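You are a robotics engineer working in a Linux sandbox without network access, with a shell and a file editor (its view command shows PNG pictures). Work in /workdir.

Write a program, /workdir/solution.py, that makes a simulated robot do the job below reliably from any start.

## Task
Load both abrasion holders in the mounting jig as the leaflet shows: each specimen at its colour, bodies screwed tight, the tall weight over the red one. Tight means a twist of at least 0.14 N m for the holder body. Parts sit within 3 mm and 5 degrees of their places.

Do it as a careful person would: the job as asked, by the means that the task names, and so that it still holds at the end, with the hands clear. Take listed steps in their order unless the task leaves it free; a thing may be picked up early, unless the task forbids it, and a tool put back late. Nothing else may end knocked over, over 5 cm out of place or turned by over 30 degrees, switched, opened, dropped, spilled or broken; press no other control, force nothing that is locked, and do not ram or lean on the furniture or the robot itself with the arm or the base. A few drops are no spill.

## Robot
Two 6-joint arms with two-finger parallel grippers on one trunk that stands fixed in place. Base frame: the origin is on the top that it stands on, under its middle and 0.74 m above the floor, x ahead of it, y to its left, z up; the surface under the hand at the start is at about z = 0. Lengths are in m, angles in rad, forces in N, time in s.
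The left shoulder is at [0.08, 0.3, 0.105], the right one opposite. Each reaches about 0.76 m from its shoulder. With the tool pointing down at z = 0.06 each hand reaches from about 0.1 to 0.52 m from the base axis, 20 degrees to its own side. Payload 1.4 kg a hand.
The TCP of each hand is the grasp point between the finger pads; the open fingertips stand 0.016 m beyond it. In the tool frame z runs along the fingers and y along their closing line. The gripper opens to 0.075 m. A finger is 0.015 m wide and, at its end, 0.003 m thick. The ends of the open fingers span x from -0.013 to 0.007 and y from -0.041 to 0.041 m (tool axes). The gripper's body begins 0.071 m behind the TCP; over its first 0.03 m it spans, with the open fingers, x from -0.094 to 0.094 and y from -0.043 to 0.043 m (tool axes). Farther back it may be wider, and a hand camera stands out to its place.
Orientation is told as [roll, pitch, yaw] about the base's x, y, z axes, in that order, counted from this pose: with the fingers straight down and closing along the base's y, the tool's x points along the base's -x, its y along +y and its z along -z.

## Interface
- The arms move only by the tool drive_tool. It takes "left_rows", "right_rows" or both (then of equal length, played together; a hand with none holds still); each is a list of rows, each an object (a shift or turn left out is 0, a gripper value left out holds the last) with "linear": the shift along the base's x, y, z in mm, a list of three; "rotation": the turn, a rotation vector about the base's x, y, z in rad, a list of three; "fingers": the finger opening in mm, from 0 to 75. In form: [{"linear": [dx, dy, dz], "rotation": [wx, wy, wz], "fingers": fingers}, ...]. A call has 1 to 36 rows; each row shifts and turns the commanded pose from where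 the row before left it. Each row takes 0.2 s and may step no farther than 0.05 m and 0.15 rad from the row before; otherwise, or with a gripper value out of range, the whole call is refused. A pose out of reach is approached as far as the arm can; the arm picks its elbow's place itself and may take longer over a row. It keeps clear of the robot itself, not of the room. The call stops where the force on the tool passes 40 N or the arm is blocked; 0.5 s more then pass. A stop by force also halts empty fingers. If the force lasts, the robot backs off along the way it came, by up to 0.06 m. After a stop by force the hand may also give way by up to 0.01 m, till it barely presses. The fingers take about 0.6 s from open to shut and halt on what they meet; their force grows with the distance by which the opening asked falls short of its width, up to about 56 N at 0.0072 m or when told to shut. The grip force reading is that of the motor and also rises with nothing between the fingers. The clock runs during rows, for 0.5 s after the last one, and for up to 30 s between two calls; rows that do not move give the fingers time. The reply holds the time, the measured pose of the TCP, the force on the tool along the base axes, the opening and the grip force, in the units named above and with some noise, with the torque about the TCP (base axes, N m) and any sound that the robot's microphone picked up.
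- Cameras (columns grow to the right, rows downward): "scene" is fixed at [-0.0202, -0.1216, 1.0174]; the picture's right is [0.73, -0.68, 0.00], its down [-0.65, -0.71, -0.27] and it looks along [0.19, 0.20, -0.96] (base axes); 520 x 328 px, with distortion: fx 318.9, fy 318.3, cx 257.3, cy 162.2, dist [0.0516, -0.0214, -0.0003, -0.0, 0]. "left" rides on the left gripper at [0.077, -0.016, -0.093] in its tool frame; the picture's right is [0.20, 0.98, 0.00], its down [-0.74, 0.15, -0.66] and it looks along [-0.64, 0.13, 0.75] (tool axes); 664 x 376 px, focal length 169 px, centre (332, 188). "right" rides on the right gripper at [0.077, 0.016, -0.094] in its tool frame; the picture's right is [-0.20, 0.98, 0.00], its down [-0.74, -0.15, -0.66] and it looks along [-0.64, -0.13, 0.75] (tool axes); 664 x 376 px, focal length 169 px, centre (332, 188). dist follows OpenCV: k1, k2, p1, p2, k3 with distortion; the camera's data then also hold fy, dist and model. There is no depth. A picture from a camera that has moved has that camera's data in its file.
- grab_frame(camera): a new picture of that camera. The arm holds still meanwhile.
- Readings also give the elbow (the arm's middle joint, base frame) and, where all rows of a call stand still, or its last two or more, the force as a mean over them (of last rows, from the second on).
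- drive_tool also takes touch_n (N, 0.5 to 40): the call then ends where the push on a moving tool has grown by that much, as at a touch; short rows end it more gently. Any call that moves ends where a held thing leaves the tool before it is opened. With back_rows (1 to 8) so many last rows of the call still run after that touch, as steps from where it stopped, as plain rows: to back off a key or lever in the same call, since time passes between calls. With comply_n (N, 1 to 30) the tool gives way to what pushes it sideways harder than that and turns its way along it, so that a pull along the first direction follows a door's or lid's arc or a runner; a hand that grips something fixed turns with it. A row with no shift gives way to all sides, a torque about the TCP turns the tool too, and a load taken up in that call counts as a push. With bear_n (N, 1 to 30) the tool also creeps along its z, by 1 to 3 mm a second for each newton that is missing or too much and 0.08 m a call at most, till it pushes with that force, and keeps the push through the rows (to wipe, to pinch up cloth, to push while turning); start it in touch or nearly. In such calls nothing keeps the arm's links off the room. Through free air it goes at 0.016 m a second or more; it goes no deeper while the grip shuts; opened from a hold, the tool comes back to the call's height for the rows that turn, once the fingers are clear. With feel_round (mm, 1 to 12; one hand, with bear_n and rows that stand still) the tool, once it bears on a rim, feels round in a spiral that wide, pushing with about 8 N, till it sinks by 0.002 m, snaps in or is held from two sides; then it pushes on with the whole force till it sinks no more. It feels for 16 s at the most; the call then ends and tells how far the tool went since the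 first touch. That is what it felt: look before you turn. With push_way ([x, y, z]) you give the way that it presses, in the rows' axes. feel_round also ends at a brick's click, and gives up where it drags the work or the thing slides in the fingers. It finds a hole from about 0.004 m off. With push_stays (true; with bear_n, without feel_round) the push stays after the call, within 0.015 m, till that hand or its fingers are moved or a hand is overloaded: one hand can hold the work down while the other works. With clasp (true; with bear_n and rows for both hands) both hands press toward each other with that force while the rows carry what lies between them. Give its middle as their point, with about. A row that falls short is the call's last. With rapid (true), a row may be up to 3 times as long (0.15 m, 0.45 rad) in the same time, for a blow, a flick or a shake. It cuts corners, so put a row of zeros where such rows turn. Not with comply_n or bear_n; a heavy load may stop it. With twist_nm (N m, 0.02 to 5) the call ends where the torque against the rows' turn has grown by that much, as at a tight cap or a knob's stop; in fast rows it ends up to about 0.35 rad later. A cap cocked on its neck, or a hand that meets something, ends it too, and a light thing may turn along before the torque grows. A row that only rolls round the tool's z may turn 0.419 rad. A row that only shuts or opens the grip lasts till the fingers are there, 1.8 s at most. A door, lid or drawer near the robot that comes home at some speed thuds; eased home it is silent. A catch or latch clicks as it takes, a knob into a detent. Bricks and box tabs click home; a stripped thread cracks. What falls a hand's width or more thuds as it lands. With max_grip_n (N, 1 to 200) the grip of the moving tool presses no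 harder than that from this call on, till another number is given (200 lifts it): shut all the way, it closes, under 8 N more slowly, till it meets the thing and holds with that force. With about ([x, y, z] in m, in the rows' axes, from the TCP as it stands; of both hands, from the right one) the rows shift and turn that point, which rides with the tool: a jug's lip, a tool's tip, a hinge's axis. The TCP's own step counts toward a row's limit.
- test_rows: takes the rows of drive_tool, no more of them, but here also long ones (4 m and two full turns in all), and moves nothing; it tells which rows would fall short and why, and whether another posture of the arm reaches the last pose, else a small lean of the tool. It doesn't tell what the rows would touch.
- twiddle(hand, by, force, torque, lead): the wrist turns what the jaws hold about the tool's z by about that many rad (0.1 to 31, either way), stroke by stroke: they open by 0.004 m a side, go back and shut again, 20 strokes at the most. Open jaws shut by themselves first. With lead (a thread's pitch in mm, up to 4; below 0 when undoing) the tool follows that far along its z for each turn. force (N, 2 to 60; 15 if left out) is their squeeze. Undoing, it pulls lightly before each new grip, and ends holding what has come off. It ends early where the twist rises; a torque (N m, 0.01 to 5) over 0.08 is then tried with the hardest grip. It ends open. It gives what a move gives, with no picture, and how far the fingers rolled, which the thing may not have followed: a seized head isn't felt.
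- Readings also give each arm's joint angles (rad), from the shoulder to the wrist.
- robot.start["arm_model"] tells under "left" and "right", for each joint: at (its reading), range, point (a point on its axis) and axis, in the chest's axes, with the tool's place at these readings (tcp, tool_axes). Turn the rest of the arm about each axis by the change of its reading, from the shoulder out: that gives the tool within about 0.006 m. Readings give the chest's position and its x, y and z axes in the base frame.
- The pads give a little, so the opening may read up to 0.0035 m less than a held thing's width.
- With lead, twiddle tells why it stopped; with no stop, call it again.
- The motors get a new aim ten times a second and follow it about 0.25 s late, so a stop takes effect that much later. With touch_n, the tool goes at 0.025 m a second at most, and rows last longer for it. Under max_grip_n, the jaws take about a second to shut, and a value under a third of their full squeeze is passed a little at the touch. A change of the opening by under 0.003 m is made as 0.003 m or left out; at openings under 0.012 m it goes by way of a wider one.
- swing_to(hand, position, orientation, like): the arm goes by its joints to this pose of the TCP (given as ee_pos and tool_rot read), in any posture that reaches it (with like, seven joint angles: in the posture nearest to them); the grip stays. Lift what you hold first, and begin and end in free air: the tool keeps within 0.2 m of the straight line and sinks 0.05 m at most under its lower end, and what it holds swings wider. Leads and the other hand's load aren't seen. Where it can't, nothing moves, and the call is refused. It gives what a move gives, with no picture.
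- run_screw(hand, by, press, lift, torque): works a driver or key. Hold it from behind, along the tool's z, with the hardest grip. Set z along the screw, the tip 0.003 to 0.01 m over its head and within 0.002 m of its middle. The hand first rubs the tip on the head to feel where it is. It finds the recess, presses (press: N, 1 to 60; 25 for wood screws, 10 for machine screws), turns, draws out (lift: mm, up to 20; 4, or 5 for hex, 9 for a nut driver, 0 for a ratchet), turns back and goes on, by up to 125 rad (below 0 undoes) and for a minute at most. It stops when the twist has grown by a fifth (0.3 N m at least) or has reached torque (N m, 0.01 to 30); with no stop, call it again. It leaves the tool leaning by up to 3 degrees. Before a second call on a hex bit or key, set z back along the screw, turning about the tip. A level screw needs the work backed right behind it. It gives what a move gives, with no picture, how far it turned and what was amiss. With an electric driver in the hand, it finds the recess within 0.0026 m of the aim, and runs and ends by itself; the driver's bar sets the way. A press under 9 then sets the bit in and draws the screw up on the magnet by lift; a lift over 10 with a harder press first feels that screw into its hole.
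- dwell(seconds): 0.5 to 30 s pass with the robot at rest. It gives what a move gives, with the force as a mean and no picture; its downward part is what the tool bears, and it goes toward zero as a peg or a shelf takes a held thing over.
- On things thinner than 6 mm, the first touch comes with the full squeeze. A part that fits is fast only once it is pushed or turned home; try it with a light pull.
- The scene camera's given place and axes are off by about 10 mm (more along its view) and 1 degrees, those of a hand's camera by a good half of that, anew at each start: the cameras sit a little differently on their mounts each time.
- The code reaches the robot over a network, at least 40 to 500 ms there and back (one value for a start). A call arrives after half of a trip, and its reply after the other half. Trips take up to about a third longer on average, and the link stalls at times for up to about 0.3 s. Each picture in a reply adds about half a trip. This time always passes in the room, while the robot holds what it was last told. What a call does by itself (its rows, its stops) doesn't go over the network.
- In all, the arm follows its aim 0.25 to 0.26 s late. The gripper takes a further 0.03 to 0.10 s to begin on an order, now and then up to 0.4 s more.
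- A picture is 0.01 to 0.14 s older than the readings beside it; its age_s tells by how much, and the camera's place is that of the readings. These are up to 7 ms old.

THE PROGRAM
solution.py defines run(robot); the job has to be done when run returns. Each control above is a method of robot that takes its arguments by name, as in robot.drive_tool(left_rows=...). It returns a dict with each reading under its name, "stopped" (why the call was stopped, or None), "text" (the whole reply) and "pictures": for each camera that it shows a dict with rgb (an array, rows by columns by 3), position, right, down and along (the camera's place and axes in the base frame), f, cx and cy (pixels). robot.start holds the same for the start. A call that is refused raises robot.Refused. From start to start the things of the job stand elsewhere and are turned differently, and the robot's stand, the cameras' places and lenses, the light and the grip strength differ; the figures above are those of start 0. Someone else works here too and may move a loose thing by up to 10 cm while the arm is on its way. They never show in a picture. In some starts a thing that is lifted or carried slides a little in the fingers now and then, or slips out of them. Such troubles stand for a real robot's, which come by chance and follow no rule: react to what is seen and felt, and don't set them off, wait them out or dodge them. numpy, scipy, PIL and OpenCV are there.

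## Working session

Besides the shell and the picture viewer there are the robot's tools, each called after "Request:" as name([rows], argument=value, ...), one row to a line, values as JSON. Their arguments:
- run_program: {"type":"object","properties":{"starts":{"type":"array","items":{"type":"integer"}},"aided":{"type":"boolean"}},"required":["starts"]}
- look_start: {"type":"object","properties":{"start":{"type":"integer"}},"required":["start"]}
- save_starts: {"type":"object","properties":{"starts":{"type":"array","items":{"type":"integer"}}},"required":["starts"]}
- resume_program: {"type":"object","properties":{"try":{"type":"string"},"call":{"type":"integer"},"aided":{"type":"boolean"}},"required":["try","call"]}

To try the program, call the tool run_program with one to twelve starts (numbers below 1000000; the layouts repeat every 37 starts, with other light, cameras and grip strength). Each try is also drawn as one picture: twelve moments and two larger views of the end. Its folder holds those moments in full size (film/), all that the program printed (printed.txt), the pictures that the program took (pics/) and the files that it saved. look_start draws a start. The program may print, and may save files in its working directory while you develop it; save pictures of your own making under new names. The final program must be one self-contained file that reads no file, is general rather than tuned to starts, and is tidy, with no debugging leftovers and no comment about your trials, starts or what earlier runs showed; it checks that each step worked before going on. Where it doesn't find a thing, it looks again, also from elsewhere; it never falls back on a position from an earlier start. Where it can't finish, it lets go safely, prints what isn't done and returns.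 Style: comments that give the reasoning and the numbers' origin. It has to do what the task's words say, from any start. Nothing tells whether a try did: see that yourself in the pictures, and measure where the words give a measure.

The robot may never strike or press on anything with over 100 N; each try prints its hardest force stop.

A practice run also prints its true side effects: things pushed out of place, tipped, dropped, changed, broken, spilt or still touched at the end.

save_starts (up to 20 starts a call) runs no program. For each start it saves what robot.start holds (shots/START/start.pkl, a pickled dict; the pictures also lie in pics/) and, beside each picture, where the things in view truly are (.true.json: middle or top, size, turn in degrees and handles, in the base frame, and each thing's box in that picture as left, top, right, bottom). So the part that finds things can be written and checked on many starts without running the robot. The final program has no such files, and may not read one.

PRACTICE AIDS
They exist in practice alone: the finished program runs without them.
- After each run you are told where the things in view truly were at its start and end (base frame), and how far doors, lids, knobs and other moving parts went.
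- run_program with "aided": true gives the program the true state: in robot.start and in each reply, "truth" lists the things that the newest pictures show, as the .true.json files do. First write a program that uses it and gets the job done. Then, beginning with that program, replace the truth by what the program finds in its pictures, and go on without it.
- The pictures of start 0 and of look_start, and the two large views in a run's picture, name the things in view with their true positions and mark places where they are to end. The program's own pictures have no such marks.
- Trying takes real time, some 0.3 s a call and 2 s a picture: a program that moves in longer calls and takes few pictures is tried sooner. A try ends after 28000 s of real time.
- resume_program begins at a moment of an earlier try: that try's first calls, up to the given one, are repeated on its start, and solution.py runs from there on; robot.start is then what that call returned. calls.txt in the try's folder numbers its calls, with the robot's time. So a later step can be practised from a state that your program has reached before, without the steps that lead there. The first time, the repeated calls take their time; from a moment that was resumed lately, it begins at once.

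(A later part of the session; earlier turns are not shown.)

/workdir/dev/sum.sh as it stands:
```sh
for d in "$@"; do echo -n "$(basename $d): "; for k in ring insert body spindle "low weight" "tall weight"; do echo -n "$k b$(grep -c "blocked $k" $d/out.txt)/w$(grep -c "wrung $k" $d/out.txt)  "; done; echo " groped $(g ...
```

Request:
run_program(starts=[134,136,119,121], aided=true)

```text
start 134: the program ran to its end; ended at 1188 s after 815 calls; force stops 0; side effects: none; picture: runs/056_start134/film.png
truly, at the start (base frame, m): holder ring middle [0.443, 0.466, 0.008], turned -130.0 degrees; blue specimen disc middle [0.589, 0.382, 0.021], turned -144.0 degrees; foam disc middle [0.625, 0.334, 0.022], turned -144.0 degrees; holder insert middle [0.252, 0.02, 0.01], turned -100.0 degrees; holder spindle middle [0.491, 0.31, 0.058], turned -144.0 degrees; low loading weight middle [0.224, -0.063, 0.01], turned 128.0 degrees; holder ring middle [0.55, 0.098, 0.008], turned 7.0 degrees; red specimen disc middle [0.541, 0.347, 0.021], turned -144.0 degrees; foam disc middle [0.577, 0.298, 0.022], turned -144.0 degrees; holder insert middle [0.32, 0.215, 0.01], turned 164.0 degrees; holder spindle middle [0.527, 0.261, 0.058], turned -144.0 degrees; holder body middle [0.313, -0.246, 0.024], turned 49.0 degrees; holder body middle [0.122, -0.092, 0.024], turned -47.0 degrees; specimen board middle [0.559, 0.322, 0.017], turned -144.0 degrees; leaflet middle [0.593, -0.084, 0.133], turned -135.0 degrees
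truly, at the end (base frame, m): holder ring middle [0.428, 0.159, 0.02], turned 163.0 degrees; holder spindle middle [0.428, 0.159, 0.094], turned -165.0 degrees; low loading weight middle [0.428, 0.159, 0.111], turned 165.0 degrees; holder ring middle [0.35, 0.081, 0.02], turned -17.0 degrees; holder spindle middle [0.35, 0.081, 0.094], turned 180.0 degrees; tall loading weight middle [0.351, 0.081, 0.116], turned 1.0 degrees; holder body middle [0.35, 0.081, 0.045], turned 82.0 degrees; holder body middle [0.428, 0.159, 0.045], turned 13.0 degrees
DONE
calls 815 pictures 181 real 1575s cpu 82s

start 136: the program ran to its end; ended at 1468 s after 820 calls; force stops 0; side effects: none; picture: runs/056_start136/film.png
truly, at the start (base frame, m): holder ring middle [0.33, 0.357, 0.008], turned -98.0 degrees; blue specimen disc middle [0.595, 0.426, 0.021], turned -141.0 degrees; foam disc middle [0.633, 0.38, 0.022], turned -141.0 degrees; holder insert middle [0.196, -0.133, 0.01], turned -135.0 degrees; holder spindle middle [0.501, 0.349, 0.058], turned -141.0 degrees; low loading weight middle [0.363, -0.055, 0.01], turned -132.0 degrees; holder ring middle [0.386, 0.463, 0.008], turned -80.0 degrees; red specimen disc middle [0.549, 0.388, 0.021], turned -141.0 degrees; foam disc middle [0.587, 0.342, 0.022], turned -141.0 degrees; holder insert middle [0.102, -0.047, 0.01], turned -13.0 degrees; holder spindle middle [0.539, 0.302, 0.058], turned -141.0 degrees; tall loading weight middle [0.289, -0.016, 0.016], turned -105.0 degrees; holder body middle [0.237, -0.242, 0.024], turned -55.0 degrees; holder body middle [0.206, 0.115, 0.024], turned 152.0 degrees; leaflet middle [0.609, -0.041, 0.133], turned -137.0 degrees; specimen board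 middle [0.568, 0.365, 0.017], turned -141.0 degrees
truly, at the end (base frame, m): holder ring middle [0.428, 0.159, 0.02], turned -137.0 degrees; holder spindle middle [0.428, 0.159, 0.094], turned -166.0 degrees; low loading weight middle [0.428, 0.159, 0.111], turned -101.0 degrees; holder ring middle [0.35, 0.081, 0.02], turned -137.0 degrees; holder spindle middle [0.35, 0.081, 0.094], turned 161.0 degrees; tall loading weight middle [0.35, 0.081, 0.116], turned -90.0 degrees; holder body middle [0.35, 0.081, 0.045], turned -9.0 degrees; holder body middle [0.428, 0.159, 0.045], turned -178.0 degrees
DONE
calls 820 pictures 198 real 1907s cpu 106s

start 119: the program ran to its end; ended at 1166 s after 806 calls; force stops 0; side effects: none; picture: runs/056_start119/film.png
truly, at the start (base frame, m): holder ring middle [0.235, 0.118, 0.008], turned 140.0 degrees; blue specimen disc middle [0.31, 0.46, 0.021], turned -66.0 degrees; foam disc middle [0.365, 0.485, 0.022], turned -66.0 degrees; holder insert middle [0.447, 0.105, 0.01], turned -117.0 degrees; holder spindle middle [0.36, 0.349, 0.058], turned -66.0 degrees; low loading weight middle [0.465, 0.005, 0.01], turned -147.0 degrees; holder ring middle [0.218, 0.227, 0.008], turned 153.0 degrees; red specimen disc middle [0.335, 0.405, 0.021], turned -66.0 degrees; foam disc middle [0.389, 0.43, 0.022], turned -66.0 degrees; holder insert middle [0.221, -0.154, 0.01], turned 139.0 degrees; holder spindle middle [0.415, 0.373, 0.058], turned -66.0 degrees; tall loading weight middle [0.428, -0.085, 0.016], turned 29.0 degrees; holder body middle [0.278, -0.061, 0.024], turned 160.0 degrees; holder body middle [0.366, -0.186, 0.024], turned -90.0 degrees; specimen board middle [0.362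, 0.417, 0.017], turned -66.0 degrees; leaflet middle [0.629, 0.11, 0.133], turned -90.0 degrees
truly, at the end (base frame, m): holder ring middle [0.34, 0.055, 0.02], turned 88.0 degrees; holder spindle middle [0.34, 0.055, 0.094], turned -136.0 degrees; low loading weight middle [0.34, 0.165, 0.111], turned -126.0 degrees; holder ring middle [0.34, 0.165, 0.02], turned 148.0 degrees; holder spindle middle [0.34, 0.165, 0.094], turned -92.0 degrees; tall loading weight middle [0.34, 0.055, 0.116], turned 56.0 degrees; holder body middle [0.34, 0.165, 0.045], turned -173.0 degrees; holder body middle [0.34, 0.055, 0.045], turned -59.0 degrees; specimen board middle [0.362, 0.417, 0.017], turned -66.0 degrees
DONE
calls 806 pictures 194 real 1551s cpu 119s

start 121: the program ran to its end; ended at 1224 s after 854 calls; force stops 0; side effects: none; picture: runs/056_start121/film.png
truly, at the start (base frame, m): holder ring middle [0.253, 0.128, 0.008], turned -71.0 degrees; blue specimen disc middle [0.392, 0.253, 0.021], turned -88.0 degrees; foam disc middle [0.452, 0.255, 0.022], turned -88.0 degrees; holder insert middle [0.204, -0.009, 0.01], turned 140.0 degrees; holder spindle middle [0.395, 0.131, 0.058], turned -88.0 degrees; low loading weight middle [0.467, -0.171, 0.01], turned 5.0 degrees; holder ring middle [0.116, 0.17, 0.008], turned -174.0 degrees; red specimen disc middle [0.394, 0.193, 0.021], turned -88.0 degrees; foam disc middle [0.454, 0.195, 0.022], turned -88.0 degrees; holder insert middle [0.198, -0.078, 0.01], turned -41.0 degrees; holder spindle middle [0.455, 0.133, 0.058], turned -88.0 degrees; tall loading weight middle [0.474, -0.352, 0.016], turned -111.0 degrees; holder body middle [0.342, -0.515, 0.024], turned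 33.0 degrees; holder body middle [0.219, -0.198, 0.024], turned 97.0 degrees; specimen board middle [0.424, 0.194, 0.017], turned -88.0 degrees; leaflet middle [0.626, -0.016, 0.133], turned -90.0 degrees
truly, at the end (base frame, m): holder ring middle [0.34, -0.145, 0.02], turned -92.0 degrees; holder spindle middle [0.34, -0.145, 0.094], turned -128.0 degrees; low loading weight middle [0.34, -0.035, 0.111], turned 27.0 degrees; holder ring middle [0.34, -0.035, 0.02], turned 148.0 degrees; holder spindle middle [0.34, -0.035, 0.094], turned -123.0 degrees; tall loading weight middle [0.34, -0.145, 0.116], turned -74.0 degrees; holder body middle [0.34, -0.145, 0.045], turned 111.0 degrees; holder body middle [0.34, -0.035, 0.045], turned 122.0 degrees; specimen board middle [0.424, 0.195, 0.017], turned -88.0 degrees
DONE
calls 854 pictures 187 real 1641s cpu 87s
```

```bash
cd /workdir; sh dev/sum.sh runs/056_*; for d in runs/056_*; do echo "$d: $(awk '/gripped low weight/{f=1} f&&/fit low weight/{printf "%s/%s/%s ", $4,$5,$6} /placed low weight/{f=0}' $d/out.txt)  | tall: $(awk '/gripped tall weight/{f=1} f&&/fit tall weight/{printf "%s/%s/%s ", $4,$5,$6} /placed tall weight/{f=0}' $d/out.txt)"; done
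```

```text
056_start119: ring b0/w0  insert b0/w2  body b0/w0  spindle b0/w0  low weight b0/w0  tall weight b0/w0   groped 0 WIDE:  1 ring 
foam: the left hand doesn't get to where it should be
spindle: the spindle has slipped out of the fingers
tall weight: the left arm was stopped: stopped in row 6 (left hand): the held thing left the tool; the commanded pose is now the measured one
4.588 4.86 7.761 7.98 1.00 1.00 0.00 0.00 50.7 52.0 5.8 5.7 2.8 2.1 53.8 53.0 50.9 51.4 54.1 53.8 53.8 51.7 53.4 53.0 
056_start121: ring b0/w0  insert b0/w1  body b0/w1  spindle b0/w1  low weight b0/w0  tall weight b0/w0   groped 0 WIDE: 
foam: the left hand doesn't get to where it should be
foam: the left hand doesn't get to where it should be
6.288 5.274 8.968 7.982 1.00 1.00 0.00 0.00 54.0 54.1 5.9 1.4 2.6 2.3 55.2 56.9 54.6 54.3 57.9 57.4 55.9 56.5 
056_start134: ring b0/w0  insert b0/w2  body b0/w0  spindle b0/w0  low weight b0/w0  tall weight b0/w0   groped 0 WIDE:  1 low 2 specimen 
13.472 12.548 11.608 10.501 5.272 6.555 7.229 7.772 1.00 1.00 1.00 0.92 1.00 1.00 0.00 0.00 53.6 55.9 1.9 6.2 1.8 2.1 57.1 57.0 55.4 54.3 58.3 57.5 56.0 56.2 
056_start136: ring b0/w0  insert b0/w2  body b0/w0  spindle b0/w0  low weight b0/w0  tall weight b0/w0   groped 0 WIDE:  1 specimen 
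foam: the foam isn't seen between the fingers
foam: the foam isn't seen between the fingers
insert: the left hand doesn't get to where it should be
spindle: the left arm was stopped: stopped in row 7 (left hand): the held thing left the tool; the commanded pose is now the measured one
5.9 5.28 7.781 7.717 1.00 1.00 0.00 0.00 50.8 50.8 5.7 2.2 1.5 1.5 51.9 50.5 52.0 51.9 54.9 54.6 55.3 53.8 54.0 
runs/056_start119: 0.88/62/0.6 0.78/63/2.8 0.81/63/1.5 0.84/62/1.2 1.05/70/0.9   | tall: 1.16/84/1.2 1.08/84/5.0 1.03/84/1.2 1.01/84/1.8 1.03/84/1.1 0.93/65/1.7 0.82/67/0.8 0.85/67/0.6 0.86/67/0.5 1.12/78/0.9 
runs/056_start121: 0.70/62/1.7 0.78/62/1.1 0.78/62/0.7 0.78/62/0.4 0.99/71/1.6   | tall: 0.97/62/1.6 0.91/62/0.9 0.90/62/0.5 0.92/62/0.3 1.16/77/1.8 
runs/056_start134: 0.89/61/0.8 0.79/60/1.2 0.78/60/0.5 0.79/60/0.4 0.79/60/0.4 0.93/68/1.3   | tall: 0.97/64/1.2 0.82/63/0.6 0.83/63/0.3 1.03/78/1.3 
runs/056_start136: 0.87/61/1.5 0.79/61/2.4 0.75/61/1.2 0.77/61/0.8 1.03/68/1.4   | tall: 0.89/67/0.9 0.79/67/1.2 0.77/67/0.7 0.94/78/1.3 
```

```bash
cd /workdir; awk '/ck .*specimen.*0/{f=1} f{print} /ck .*foam/{exit}' runs/056_start134/out.txt | grep -v "fit jig\|fit board" | cut -c1-170 | head -90
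```

```text
== ck 110 ('specimen', 0)
  choose specimen 0 left 1.504 take 1.245 tilt 0.36 0 0.008 None
      fit specimen 0.55 56 5.5
      WIDE 0 specimen 0.97 56 5.3
      fit specimen 0.41 55 1.5
      fit specimen 0.48 55 2.9
      WIDE 0 specimen 0.88 55 3.8
      settle left [  2.1   1.1  -0.8   1.2 -12.1   1. ]
      settle left [-2.5  0.  -1.7 -3.4  8.9 -0.4]
      settle left [ 2.   0.3  1.6 -2.5 -9.9  4.1]
      settle left [  1.6  -0.2   1.3  -5.1 -10.3   2.9]
      settle left [-0.6 -0.5 -1.  -5.3 -0.5 -2.7]
      fit specimen 0.79 54 3.1
      settle left [-0.6  0.5  0.1 -3.5 -1.8 -1.7]
      fit specimen 0.79 54 0.6
   gripped specimen 0.037 1.9
      fit specimen 0.98 39 2.8
      fit specimen 0.88 39 0.5
      fit specimen 0.81 39 1.1
      settle left [-1.7  1.4 -3.   7.9 11.6 -0.5]
      settle left [ 0.9  0.3 -0.7 -2.1  1.1 11.4]
      settle left [ 1.  -0.3  0.5 -7.  -1.  22.5]
      settle left [-0.8 -0.1  0.8 -7.5  5.9 22. ]
      settle left [ 1.4 -0.8  2.7 -7.6 -1.9 16.8]
      settle left [ 1.3 -0.5  2.4 -5.7  0.2  6.4]
      settle left [-0.7  0.3  2.  -3.   6.6  5.7]
      fit specimen 0.83 39 1.2
      settle left [-1.  -0.2  2.6 -3.9  9.3  5. ]
      settle left [-0.3 -0.   0.3  1.3 10.9 -2.9]
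      fit specimen 0.79 39 0.8
      settle left [-1.   0.2  0.5  0.6 12.5 -3.6]
      settle left [  0.2  -0.    0.5   2.1   8.9 -10.8]
      fit specimen 0.79 39 0.6
      settle left [ -0.3   0.3   0.7   2.3   9.6 -11.9]
    placed specimen 2.0 0.0
    shown 1.0 0 45
      TRUE blue specimen disc {'centre': [0.431, 0.158, 0.023], 'yaw': -164.0, 'tilt': 32, 'foot_top_z': [0.008, 0.037]}
      settle left [-0.5  0.6 -7.9  0.3 -0.2 -0.6]
      settle left [ 1.8 -0.6  2.3 -2.6 -6.9  5.5]
    tamped specimen 13.472 1.226
      settle left [ 0.4 -0.1 -4.  -0.7 -2.5 -1.9]
      settle left [ 0.5 -0.1 -0.8 -3.3 -9.1 -1.3]
    shown 1.0 0 4
      TRUE blue specimen disc {'centre': [0.431, 0.158, 0.023], 'yaw': -163.0, 'tilt': 32, 'foot_top_z': [0.008, 0.037]}
      settle left [ 1.   0.  -6.6 -0.8 -8.   6.1]
      settle left [-0.9  0.2 -1.   2.2  2.5 16.3]
    tamped specimen 12.548 1.106
      settle left [ 1.5 -1.   0.5 -3.1 -7.7 -1. ]
      settle left [  0.2   0.7   0.1  -3.3  -6.2 -49.2]
    shown 1.0 0 38
      TRUE blue specimen disc {'centre': [0.431, 0.157, 0.023], 'yaw': -164.0, 'tilt': 31, 'foot_top_z': [0.008, 0.037]}
      settle left [ 0.1 -0.8 -5.9 -2.6 -6.4 -2.2]
      settle left [ -0.8   0.4  -1.6   0.9   0.8 -20.5]
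    tamped specimen 11.608 2.552
      settle left [ 1.6 -0.6  0.5 -4.  -3.8  5.8]
      settle left [-0.4 -0.5  0.4 -0.3 -2.8 53.7]
    shown 0.9173991 0 9
      TRUE blue specimen disc {'centre': [0.431, 0.158, 0.023], 'yaw': -164.0, 'tilt': 31, 'foot_top_z': [0.009, 0.037]}
      settle left [ 1.9  0.8 -6.  -1.5 -7.8 -1.8]
      settle left [ 1.6 -0.4  1.2 -5.4 -1.8 -2. ]
    tamped specimen 10.501 1.232
      settle left [-0.9  0.3  0.9  0.9  0.4 -6.7]
    shown 1.0 0 0
      TRUE blue specimen disc {'centre': [0.429, 0.158, 0.015], 'yaw': -170.0, 'tilt': 0, 'foot_top_z': [0.014, 0.016]}
      settle left [ -1.5  -1.3 -12.2  -0.4   0.3  -4.4]
      settle left [ -1.1   0.2  -1.8  -0.7   1.9 -40. ]
    tamped specimen 5.272 0.753
      TRUE blue specimen disc {'centre': [0.429, 0.158, 0.015], 'yaw': -170.0, 'tilt': 0, 'foot_top_z': [0.014, 0.016]}
      TRUE red specimen disc {'centre': [0.541, 0.347, 0.021], 'yaw': -144.0, 'tilt': 0, 'foot_top_z': [0.02, 0.022]}
      TRUE specimen board {'centre': [0.559, 0.322, 0.017], 'yaw': -144.0, 'tilt': 0, 'foot_top_z': [0.0, 0.034]}
== ck 221 ('specimen', 1)
  choose specimen 1 left 1.046 take 0.931 tilt 0.24 0 0.008 None
      fit specimen 1.16 56 0.9
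      fit specimen 1.02 55 0.7
      fit specimen 1.01 55 0.6
      settle left [ 0.1  0.5 -2.3 -0.2 -1.2  1.4]
      settle left [-0.2  0.1 -2.3 -0.3 -0.3  0.4]
      settle left [-1.3 -0.5 -2.3 -0.1  4.8 -1.4]
      settle left [-1.  -0.4 -0.   0.4  3.8 -5.4]
      fit specimen 0.92 55 0.8
      settle left [-1.3 -0.3  0.4  1.   4.  -3.9]
      settle left [ 2.6  0.   2.4  1.7 -9.6 -9.3]
      settle left [-0.1 -0.2 -1.3  1.1 -0.4  0.4]
      fit specimen 0.87 55 1.1
   gripped specimen 0.036 6.2
      fit specimen 0.81 43 3.1
      fit specimen 0.82 39 1.3
      fit specimen 0.83 39 1.0
      settle left [-1.   0.9 -1.7 -0.4  5.9  1.8]
      settle left [ 0.9 -0.8  0.1 -6.4 -1.   6.6]
```

```bash
cd /workdir; for r in 056_start119 056_start121 056_start136; do echo "=== $r"; grep -v "fit jig\|fit board" runs/$r/out.txt | grep -B14 "doesn't get to where" | cut -c1-150; done; echo; grep -v "fit jig\|fit board" runs/056_start136/out.txt | grep -B16 "isn't seen between" | cut -c1-150
```

```text
=== 056_start119
      settle left [ 0.2  0.2 -0.6 20.3 30.4  3.4]
      settle left [ 0.1  0.1 -0.5 21.4 29.8  7.3]
      settle left [ 0.  -0.1 -0.6 20.6 30.   8.5]
      fit foam 1.08 40 1.0
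      settle left [-0.3  0.2 -0.2 26.9 37.7  8.9]
      settle left [ 0.4 -0.4  1.4 -2.   0.6 10.5]
      settle left [-1.4  1.4 -4.3  2.6  7.6  5.8]
      settle left [  1.7  -0.8  -0.1 -11.5 -13.9   7.7]
      settle left [  0.5  -0.6   2.7  -9.4 -13.1  17.1]
      settle left [-0.8  0.2  1.4 -4.8 -5.8 14.6]
      settle left [ 0.6 -0.6  0.9 -7.4 -7.4 10. ]
      settle left [-0.7  0.6 -0.2 -3.6 -2.1  7.4]
      settle left [-0.6  0.6 -0.5 -3.5 -1.9  7. ]
      settle left [  1.4  -1.   -2.2 -10.4 -11.8   8.1]
foam: the left hand doesn't get to where it should be
=== 056_start121
      settle left [ 1.4 -1.9 -0.1  0.  -4.7  3.3]
      settle left [-1.7  2.3 -2.6 19.  10.7 10. ]
      settle left [-0.1  0.1 -0.6  9.3  3.5  4.2]
      fit foam 0.83 37 0.4
      settle left [-0.9  0.4 -2.  10.   3.5  4.9]
      settle left [ 1.9 -2.8  0.6  0.3 -7.6 -8.1]
      settle left [-0.4  0.6 -0.9 12.5  2.4 -3.1]
      settle left [ 0.2 -1.   0.4  7.2  0.5 -1.2]
      settle left [-0.8  1.3 -0.7 16.1  3.8 -5.8]
      settle left [  2.5  -3.6   2.3  -5.  -10.9 -10.4]
      settle left [-0.5  1.   2.2 13.8  0.6 -8.5]
      settle left [ 0.8 -1.4  1.9  6.3 -3.9 -9.1]
      settle left [ -0.9   1.4  -2.3  20.8   6.1 -13.8]
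      settle left [  1.6  -2.9   4.5   4.7  -3.4 -14.9]
foam: the left hand doesn't get to where it should be
--
      settle left [-0.2  0.  -2.6  9.8  4.7 75.7]
      settle left [ 0.   0.3 -2.6  9.8  3.8 73.3]
      settle left [ 0.   0.3 -2.3  9.5  3.6 79.6]
      fit foam 0.89 37 0.2
      settle left [-0.5  0.6 -2.9  8.8  3.1 79.4]
      settle left [ 1.2 -0.6  3.4 -0.3 -7.6 60.8]
      settle left [ -0.3   1.7   2.9   4.8 -11.8  -2. ]
      settle left [-0.5 -0.8  2.2 -2.6 -5.1 12. ]
      settle left [-0.5 -1.3  0.9 -2.  -2.6 25.8]
      settle left [ 0.7 -1.5 -0.6 -0.7 -0.8 71.4]
      settle left [-0.1  0.3 -3.1  7.8  2.4 66.5]
      settle left [-1.4  2.5 -1.2 13.2  5.5 69.6]
      settle left [ 1.7 -1.2  1.8 -4.3 -8.4 75.1]
      settle left [-0.4  1.9  2.1  6.9 -4.5 22.8]
foam: the left hand doesn't get to where it should be
=== 056_start136
   gripped insert 0.014 50.5
      fit insert 1.10 62 2.6
      fit insert 0.85 62 1.7
      fit insert 0.89 62 1.5
      settle left [-1.5 -0.9 -1.4 -4.9 -8.7 -6.9]
      settle left [  1.7  -1.4   1.3  -4.7 -13.7 -42. ]
      settle left [  2.   -1.3   1.8  -2.3 -12.3 -44.6]
      settle left [  0.7  -0.3   0.5   1.7  -6.2 -42.6]
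      settle left [ -1.3   1.1  -1.3   7.7   1.5 -39.2]
      settle left [ -0.9   0.5  -0.1   6.4   1.5 -35.6]
      settle left [ -0.7   0.5   0.    6.6   1.7 -37. ]
      settle left [ -0.6   0.5   0.2   6.2   1.1 -37. ]
      settle left [  1.9  -1.4   0.2  -0.9  -8.6 -37.8]
      settle left [  1.8  -1.3   0.1  -0.5  -8.9 -38.2]
insert: the left hand doesn't get to where it should be

      settle left [ -0.4  -0.2   1.1   7.4   4.2 -21.4]
      fit foam 0.45 38 2.8
      settle left [ -0.8   0.1   1.1   8.8   3.3 -21.8]
      settle left [  1.6  -0.6   2.6   7.4  -4.5 -25.5]
      settle left [  1.1  -0.4   2.4   8.2  -3.  -25.1]
      settle left [  0.7  -0.2   2.1   9.1  -0.6 -25.4]
      settle left [ -0.6   0.1   1.   10.8   6.6 -25.1]
      settle left [ -0.5   0.2   0.7  10.8   6.6 -24.6]
      settle left [ -0.5   0.    0.7  10.7   6.6 -24.3]
      fit foam 0.39 38 2.9
      settle left [ -1.1   0.2   0.3  12.    6.4 -26. ]
      settle left [  0.9  -1.1   1.6  -0.1   3.2 -10.6]
      settle left [  0.9  -0.5   1.2   7.5   0.7 -20.4]
      settle left [ -1.8   0.7  -0.5  14.5  13.9 -21.9]
      settle left [ -1.3   0.5  -0.3  12.   11.9 -18.9]
      settle left [ -0.2   0.3   0.4  10.7   7.3 -17. ]
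foam: the foam isn't seen between the fingers
--
      settle left [ 0.9 -0.3  2.  -5.4 -1.3  4.8]
      settle left [ 0.7 -0.1  1.9 -3.6 -0.1  4.9]
      settle left [ 0.1 -0.1  0.5 -3.1  4.8  6. ]
      fit foam 0.39 38 2.6
      settle left [-0.4  0.4  0.2 -1.5  4.7  6.4]
      settle left [  0.9   0.7   0.6   9.5  -7.4 -17.8]
      settle left [-1.2  0.2  0.1  1.1  7.5 -3.1]
      settle left [-0.9 -0.2  0.3 -0.2  5.5 -5.4]
      settle left [ -0.1  -0.3   0.8   4.5  -0.9 -14.7]
      fit foam 0.40 38 2.3
      settle left [ -0.5   0.1   0.3   4.9  -1.5 -14.9]
      settle left [  0.2  -0.6   0.9   4.   -1.6 -14.9]
      settle left [ 0.9 -0.3  0.8  0.5  1.4  2.9]
      settle left [ 0.1 -0.   0.3  1.1  4.1  2.2]
      fit foam 0.39 38 2.2
      settle left [-0.3  0.4 -0.   3.1  4.2  2.9]
foam: the foam isn't seen between the fingers
```

```bash
cd /workdir; cat dev/replay.py; cat dev/see.py; cat tmp/t3.py
```

```text
"""replay(run, hook, source): run a logged try offline. hook(G, view, thing, good, n) is called after each locate."""
import sys,os,pickle,types,numpy as np,cv2
sys.path[:0]=['/workdir/tmp']; from mont import mont
np.set_printoptions(precision=3,suppress=True,linewidth=200)
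class End(BaseException): pass
def load(run):
    st,log=pickle.load(open('/workdir/runs/%s/log.pkl'%run,'rb')); return fat(st),log
def fat(r):
    r=dict(r)
    if r.get('pictures'): r['pictures']={c:{**P,'rgb':cv2.imdecode(P['rgb'],1)} for c,P in r['pictures'].items()}
    return r
def module(source):
    m=types.ModuleType('sol'); sys.modules['sol']=m; exec(compile(open(source).read(),source,'exec'),m.__dict__); return m
def replay(run,hook=None,source=None,prep=None,quiet=True):
    st,log=load(run); G=module(source or '/workdir/runs/%s/solution.py'%run); G.N=0
    class R:
        start=st
        class Refused(Exception): pass
        def __getattr__(s,name):
            def call(**k):
                if G.N>=len(log) or log[G.N][0]!=name: raise End('log ends at %d'%G.N)
                r=log[G.N][2]; G.N+=1
                if isinstance(r,str): raise R.Refused(r)
                G.LAST=r=fat(r); G.LOG.append((name,k,r)); return r
            return call
    if hook:
        old=G.Scene.locate
        def locate(s,view,thing,*a,**k):
            good=old(s,view,thing,*a,**k); G.SCENE=s; hook(G,view,thing,good,G.N); return good
        G.Scene.locate=locate
    G.checkpoint=lambda job,*a: setattr(G,'JOB',job); G.print=(lambda *a:None) if quiet else print
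    if prep: prep(G)
    G.LIVE=R()
    try: G._run(G.LIVE)
    except End as e: print(e)
    except Exception as e: print('ended with',repr(e))
    return G
def crop(v,things,others=(),half=40,k=5,gam=0.7,label='',draw=True):
    t=things[0]; c=v.camera(); f=t.frame(v.posture); mid=f.p+f.R@(t.shape.corners.max(0)+t.shape.corners.min(0))/2
    u=v.project((mid-c.p)@c.R).clip(0,v.size-1).astype(int)
    im=np.pad((255*(v.image.clip(0,255)/255)**gam).astype('u1'),((half,half),(half,half),(0,0)))[u[1]:u[1]+2*half,u[0]:u[0]+2*half]
    im=cv2.resize(im,None,fx=k,fy=k,interpolation=cv2.INTER_CUBIC)
    for t,col in zip(things if draw else [],[(255,0,255),(0,255,255),(255,255,0),(0,255,0)]*4):
        P,_=v.edges(t,t.frame(v.posture),c,others)
        for p in v.project(P)-u+half: cv2.circle(im,tuple(np.round(((p+.5)*k-.5)*16).astype(int)),20,col,-1,cv2.LINE_AA,4)
    im=np.ascontiguousarray(im[::-1,::-1]); cv2.putText(im,label,(3,14),0,0.45,(255,0,0),1,cv2.LINE_AA); return im
"""see.py run kind first last [half scale cols]: replay; print believed vs true and crop each fit of that kind within calls first..last -> tmp/a.png"""
import sys; sys.path.insert(0,'/workdir/dev'); from replay import *
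run,kind,first,last=sys.argv[1],sys.argv[2],int(sys.argv[3]),int(sys.argv[4])
half,k,cols=[int(a) for a in sys.argv[5:8]] or (45,4,4)
ims=[]
def hook(G,v,t,good,n):
    if n>last: raise End()
    if kind in t.kind and n>=first:
        f=t.frame(v.posture); c=f.p+f.R[:,2]*t.shape.corners[:,2].max()/2
        tr=sorted([(np.linalg.norm(np.subtract(x['centre'],c)),x['centre'],x['yaw'],x['tilt']) for x in G.LAST.get('truth') or [] if kind in x['name']])[:1]
        print(n,good,(c*1000).round(1),'yaw %.1f tilt %.1f'%(np.degrees(G.yaw_of(f.R))%60,np.degrees(np.arccos(f.R[2,2]))),'sw %.3f'%G.JOB.belief.x[t.swell][0],[(x[1],x[2]%60,x[3]) for x in tr])
        ims.append(crop(v,[t],G.SCENE.things(),half,k,label=str(n),draw=not os.environ.get('RAW')))
replay(run,hook); mont(ims,cols,'tmp/a.png',1.0)
import pickle,sys,numpy as np
run,a,b=sys.argv[1],int(sys.argv[2]),int(sys.argv[3])
st,log=pickle.load(open(f'runs/{run}/log.pkl','rb'))
for n,(name,k,r) in enumerate(log):
    if a<=n<=b:
        if name=='drive_tool':
            s='left' if 'left_rows' in k else 'right'
            print(n+1,s,len(k[s+'_rows']),[x.get('fingers') for x in k[s+'_rows'][:1]],k.get('max_grip_n'),np.round(r[s+'_ee_pos'],4),r[s+'_wrist_force'],r[s+'_gripper_width'],r[s+'_finger_force'],(r['stopped'] or '')[:30])
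        elif name=='grab_frame': print(n+1,'   ',[(t['name'],t['centre'],t.get('tilt'),t.get('yaw')) for t in r.get('truth') or [] if sys.argv[4] in t['name']])
```

```bash
cd /workdir; python dev/see.py 056_start134 specimen 110 150 45 4 4; cp tmp/a.png tmp/a1.png; grep -n "== ck\|isn't\|choose foam" runs/056_start136/out.txt | head -20; awk '/ck .*foam.*0/{f=1} f{print} /ck .*insert/{exit}' runs/056_start136/out.txt | grep -v "fit jig\|fit board\|settle" | cut -c1-150 | head -70
```

```text
114 True [585.3 368.9  21. ] yaw 35.5 tilt 0.0 sw -0.055 [([0.589, 0.382, 0.021], 36.0, 0)]
116 False [585.3 368.9  21. ] yaw 35.5 tilt 0.0 sw -0.055 [([0.589, 0.382, 0.021], 36.0, 0)]
118 True [590. 370.  21.] yaw 35.5 tilt 0.0 sw -0.050 [([0.589, 0.382, 0.021], 36.0, 0)]
124 True [590.3 370.6  21. ] yaw 35.5 tilt 0.0 sw -0.050 [([0.589, 0.382, 0.021], 36.0, 0)]
125 True [590.5 370.6  21. ] yaw 35.5 tilt 0.0 sw -0.049 [([0.589, 0.382, 0.021], 36.0, 0)]
128 True [597.3 370.5  54.3] yaw 35.5 tilt 0.8 sw -0.048 [([0.595, 0.382, 0.053], 40.0, 2)]
131 True [428.1 149.4  47. ] yaw 6.7 tilt 0.3 sw -0.051 [([0.431, 0.157, 0.046], 11.0, 1)]
133 True [429.3 149.4  40.2] yaw 6.6 tilt 0.8 sw -0.050 [([0.432, 0.157, 0.039], 11.0, 1)]
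140 True [428.6 150.9  34.6] yaw 6.3 tilt 0.6 sw -0.049 [([0.432, 0.159, 0.033], 10.0, 1)]
142 True [428.7 150.5  36.8] yaw 6.8 tilt 0.7 sw -0.047 [([0.432, 0.158, 0.036], 11.0, 1)]
144 True [428.  150.5  36.6] yaw 7.2 tilt 0.6 sw -0.046 [([0.431, 0.158, 0.035], 11.0, 1)]

62:== ck 54 ('ring', 0)
117:== ck 102 ('ring', 1)
155:== ck 133 ('specimen', 0)
193:== ck 167 ('specimen', 1)
259:== ck 217 ('foam', 0)
260:  choose foam 0 left 2.094 take 1.374 tilt 0.6 0 0.008 None
306:foam: the foam isn't seen between the fingers
332:foam: the foam isn't seen between the fingers
356:== ck 299 ('foam', 1)
357:  choose foam 1 left 2.505 take 2.246 tilt 0.36 0 0.008 None
392:== ck 329 ('insert', 0)
437:== ck 368 ('insert', 1)
483:== ck 419 ('body', 0)
564:== ck 539 ('body', 1)
631:== ck 662 ('spindle', 0)
677:== ck 696 ('spindle', 1)
740:== ck 759 ('low weight', 0)
773:== ck 789 ('tall weight', 1)
808:== ck 818 end
== ck 217 ('foam', 0)
  choose foam 0 left 2.094 take 1.374 tilt 0.6 0 0.008 None
      fit foam 1.21 54 1.4
      fit foam 1.16 54 1.6
      fit foam 0.77 55 2.5
      fit foam 0.62 55 0.8
   gripped foam 0.035 1.5
      fit foam 0.91 38 4.1
      fit foam 0.59 38 2.1
      fit foam 0.32 38 2.4
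      fit foam 0.31 38 2.2
      fit foam 0.45 38 2.8
      fit foam 0.39 38 2.9
foam: the foam isn't seen between the fingers
      fit foam 0.61 38 2.2
      fit foam 0.46 38 2.9
      fit foam 0.39 38 2.6
      fit foam 0.40 38 2.3
      fit foam 0.39 38 2.2
foam: the foam isn't seen between the fingers
      fit foam 0.79 38 1.6
      fit foam 0.81 38 1.8
      fit foam 0.84 37 1.3
    placed foam 4.0 0.0
    shown 0.0 0 45
      TRUE foam disc {'centre': [0.427, 0.159, 0.017], 'yaw': -119.0, 'tilt': 0, 'foot_top_z': [0.016, 0.019]}
      TRUE foam disc {'centre': [0.587, 0.342, 0.022], 'yaw': -141.0, 'tilt': 0, 'foot_top_z': [0.02, 0.023]}
    tamped foam 7.781 1.521
      TRUE foam disc {'centre': [0.427, 0.159, 0.017], 'yaw': -119.0, 'tilt': 0, 'foot_top_z': [0.016, 0.019]}
      TRUE foam disc {'centre': [0.587, 0.342, 0.022], 'yaw': -141.0, 'tilt': 0, 'foot_top_z': [0.02, 0.023]}
== ck 299 ('foam', 1)
  choose foam 1 left 2.505 take 2.246 tilt 0.36 0 0.008 None
      fit foam 1.24 54 0.8
      fit foam 1.18 45 0.4
      fit foam 0.98 40 1.1
      fit foam 1.03 37 1.1
   gripped foam 0.035 1.5
      fit foam 0.80 37 2.2
      fit foam 0.79 37 1.0
      fit foam 0.85 37 0.4
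      fit foam 0.79 38 0.5
    placed foam 4.0 0.0
    shown 0.0 0 43
      TRUE foam disc {'centre': [0.427, 0.159, 0.017], 'yaw': -119.0, 'tilt': 0, 'foot_top_z': [0.016, 0.019]}
      TRUE foam disc {'centre': [0.35, 0.081, 0.017], 'yaw': 164.0, 'tilt': 0, 'foot_top_z': [0.016, 0.019]}
    tamped foam 7.717 0.929
      TRUE foam disc {'centre': [0.427, 0.159, 0.017], 'yaw': -119.0, 'tilt': 0, 'foot_top_z': [0.016, 0.019]}
      TRUE foam disc {'centre': [0.35, 0.081, 0.017], 'yaw': 164.0, 'tilt': 0, 'foot_top_z': [0.016, 0.019]}
== ck 329 ('insert', 0)
```

View /workdir/tmp/a1.png

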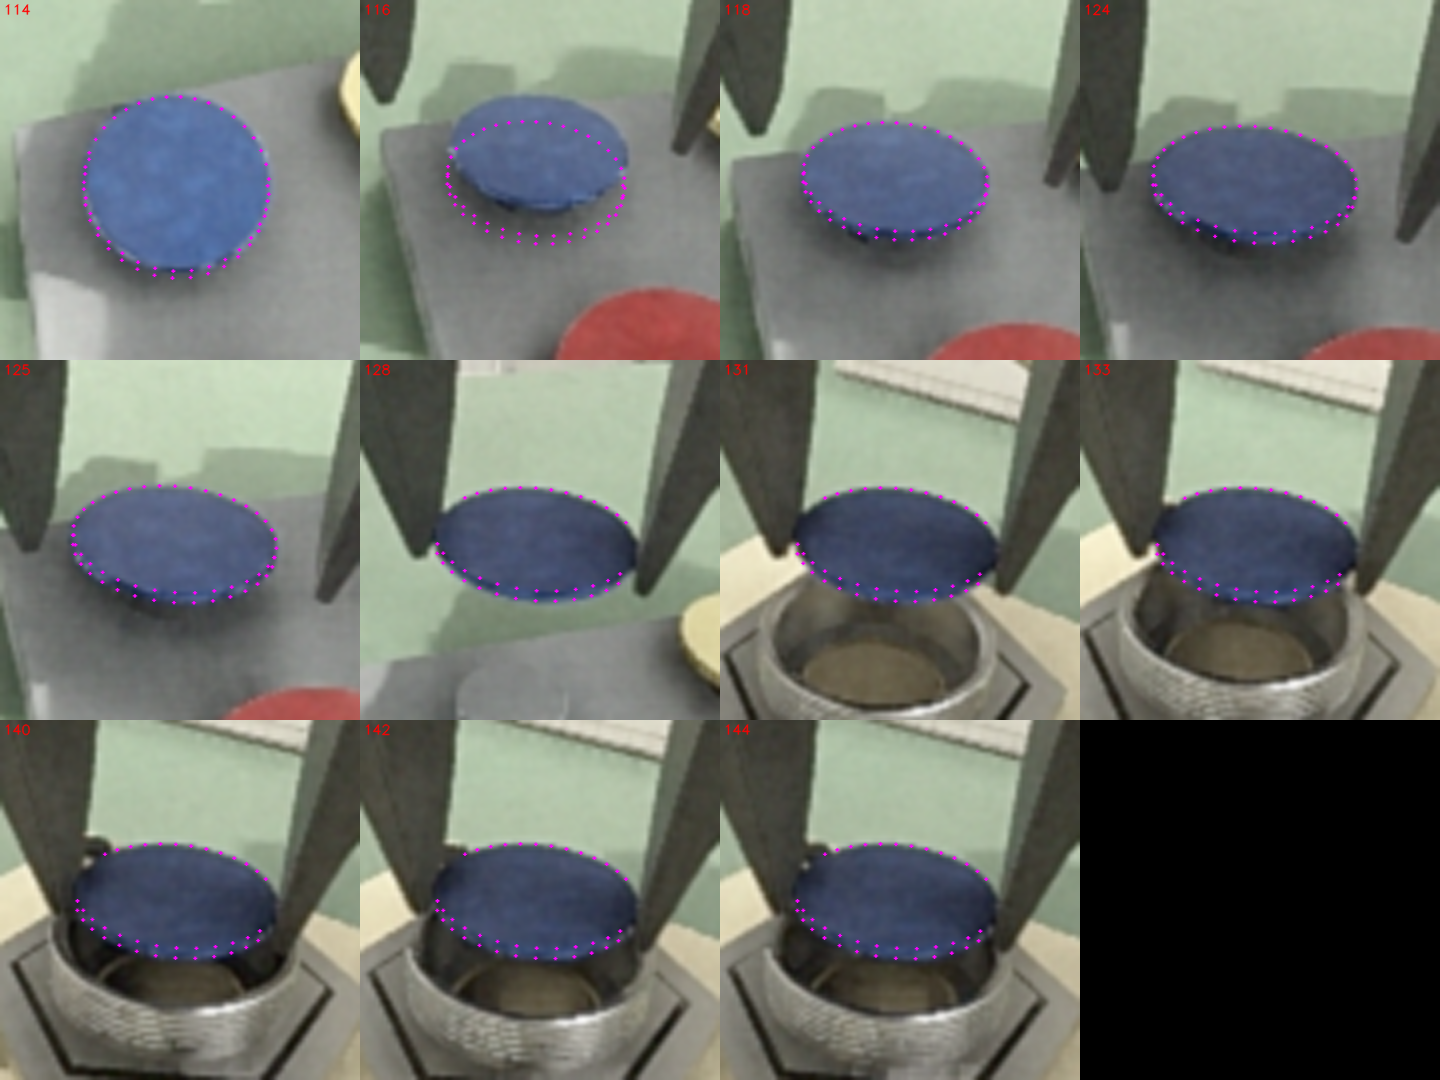

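```bash
cd /workdir; awk '/ck .*specimen.*0/{f=1} f{print} /gripped specimen/{exit}' runs/056_start134/out.txt | grep -v settle | cut -c1-150; python dev/see.py 056_start134 board 110 128 130 2 3; cp tmp/a.png tmp/a1.png
```

```text
== ck 110 ('specimen', 0)
  choose specimen 0 left 1.504 take 1.245 tilt 0.36 0 0.008 None
      fit specimen 0.55 56 5.5
      WIDE 0 specimen 0.97 56 5.3
      fit specimen 0.41 55 1.5
      fit specimen 0.48 55 2.9
      WIDE 0 specimen 0.88 55 3.8
      fit specimen 0.79 54 3.1
      fit specimen 0.79 54 0.6
   gripped specimen 0.037 1.9
110 None [562.4 312.1  16.7] yaw 35.5 tilt 0.0 sw -0.001 [([0.559, 0.322, 0.017], 36.0, 0)]
114 None [562.4 312.1  16.7] yaw 35.5 tilt 0.0 sw -0.001 [([0.559, 0.322, 0.017], 36.0, 0)]
116 None [561.7 312.   16.7] yaw 35.5 tilt 0.0 sw -0.002 [([0.559, 0.322, 0.017], 36.0, 0)]
118 None [561.7 312.   16.7] yaw 35.5 tilt 0.0 sw -0.002 [([0.559, 0.322, 0.017], 36.0, 0)]
124 None [561.6 312.   16.7] yaw 35.5 tilt 0.0 sw -0.003 [([0.559, 0.322, 0.017], 36.0, 0)]
125 None [561.7 312.   16.7] yaw 35.5 tilt 0.0 sw -0.003 [([0.559, 0.322, 0.017], 36.0, 0)]
128 None [561.7 312.   16.7] yaw 35.5 tilt 0.0 sw -0.003 [([0.559, 0.322, 0.017], 36.0, 0)]
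```

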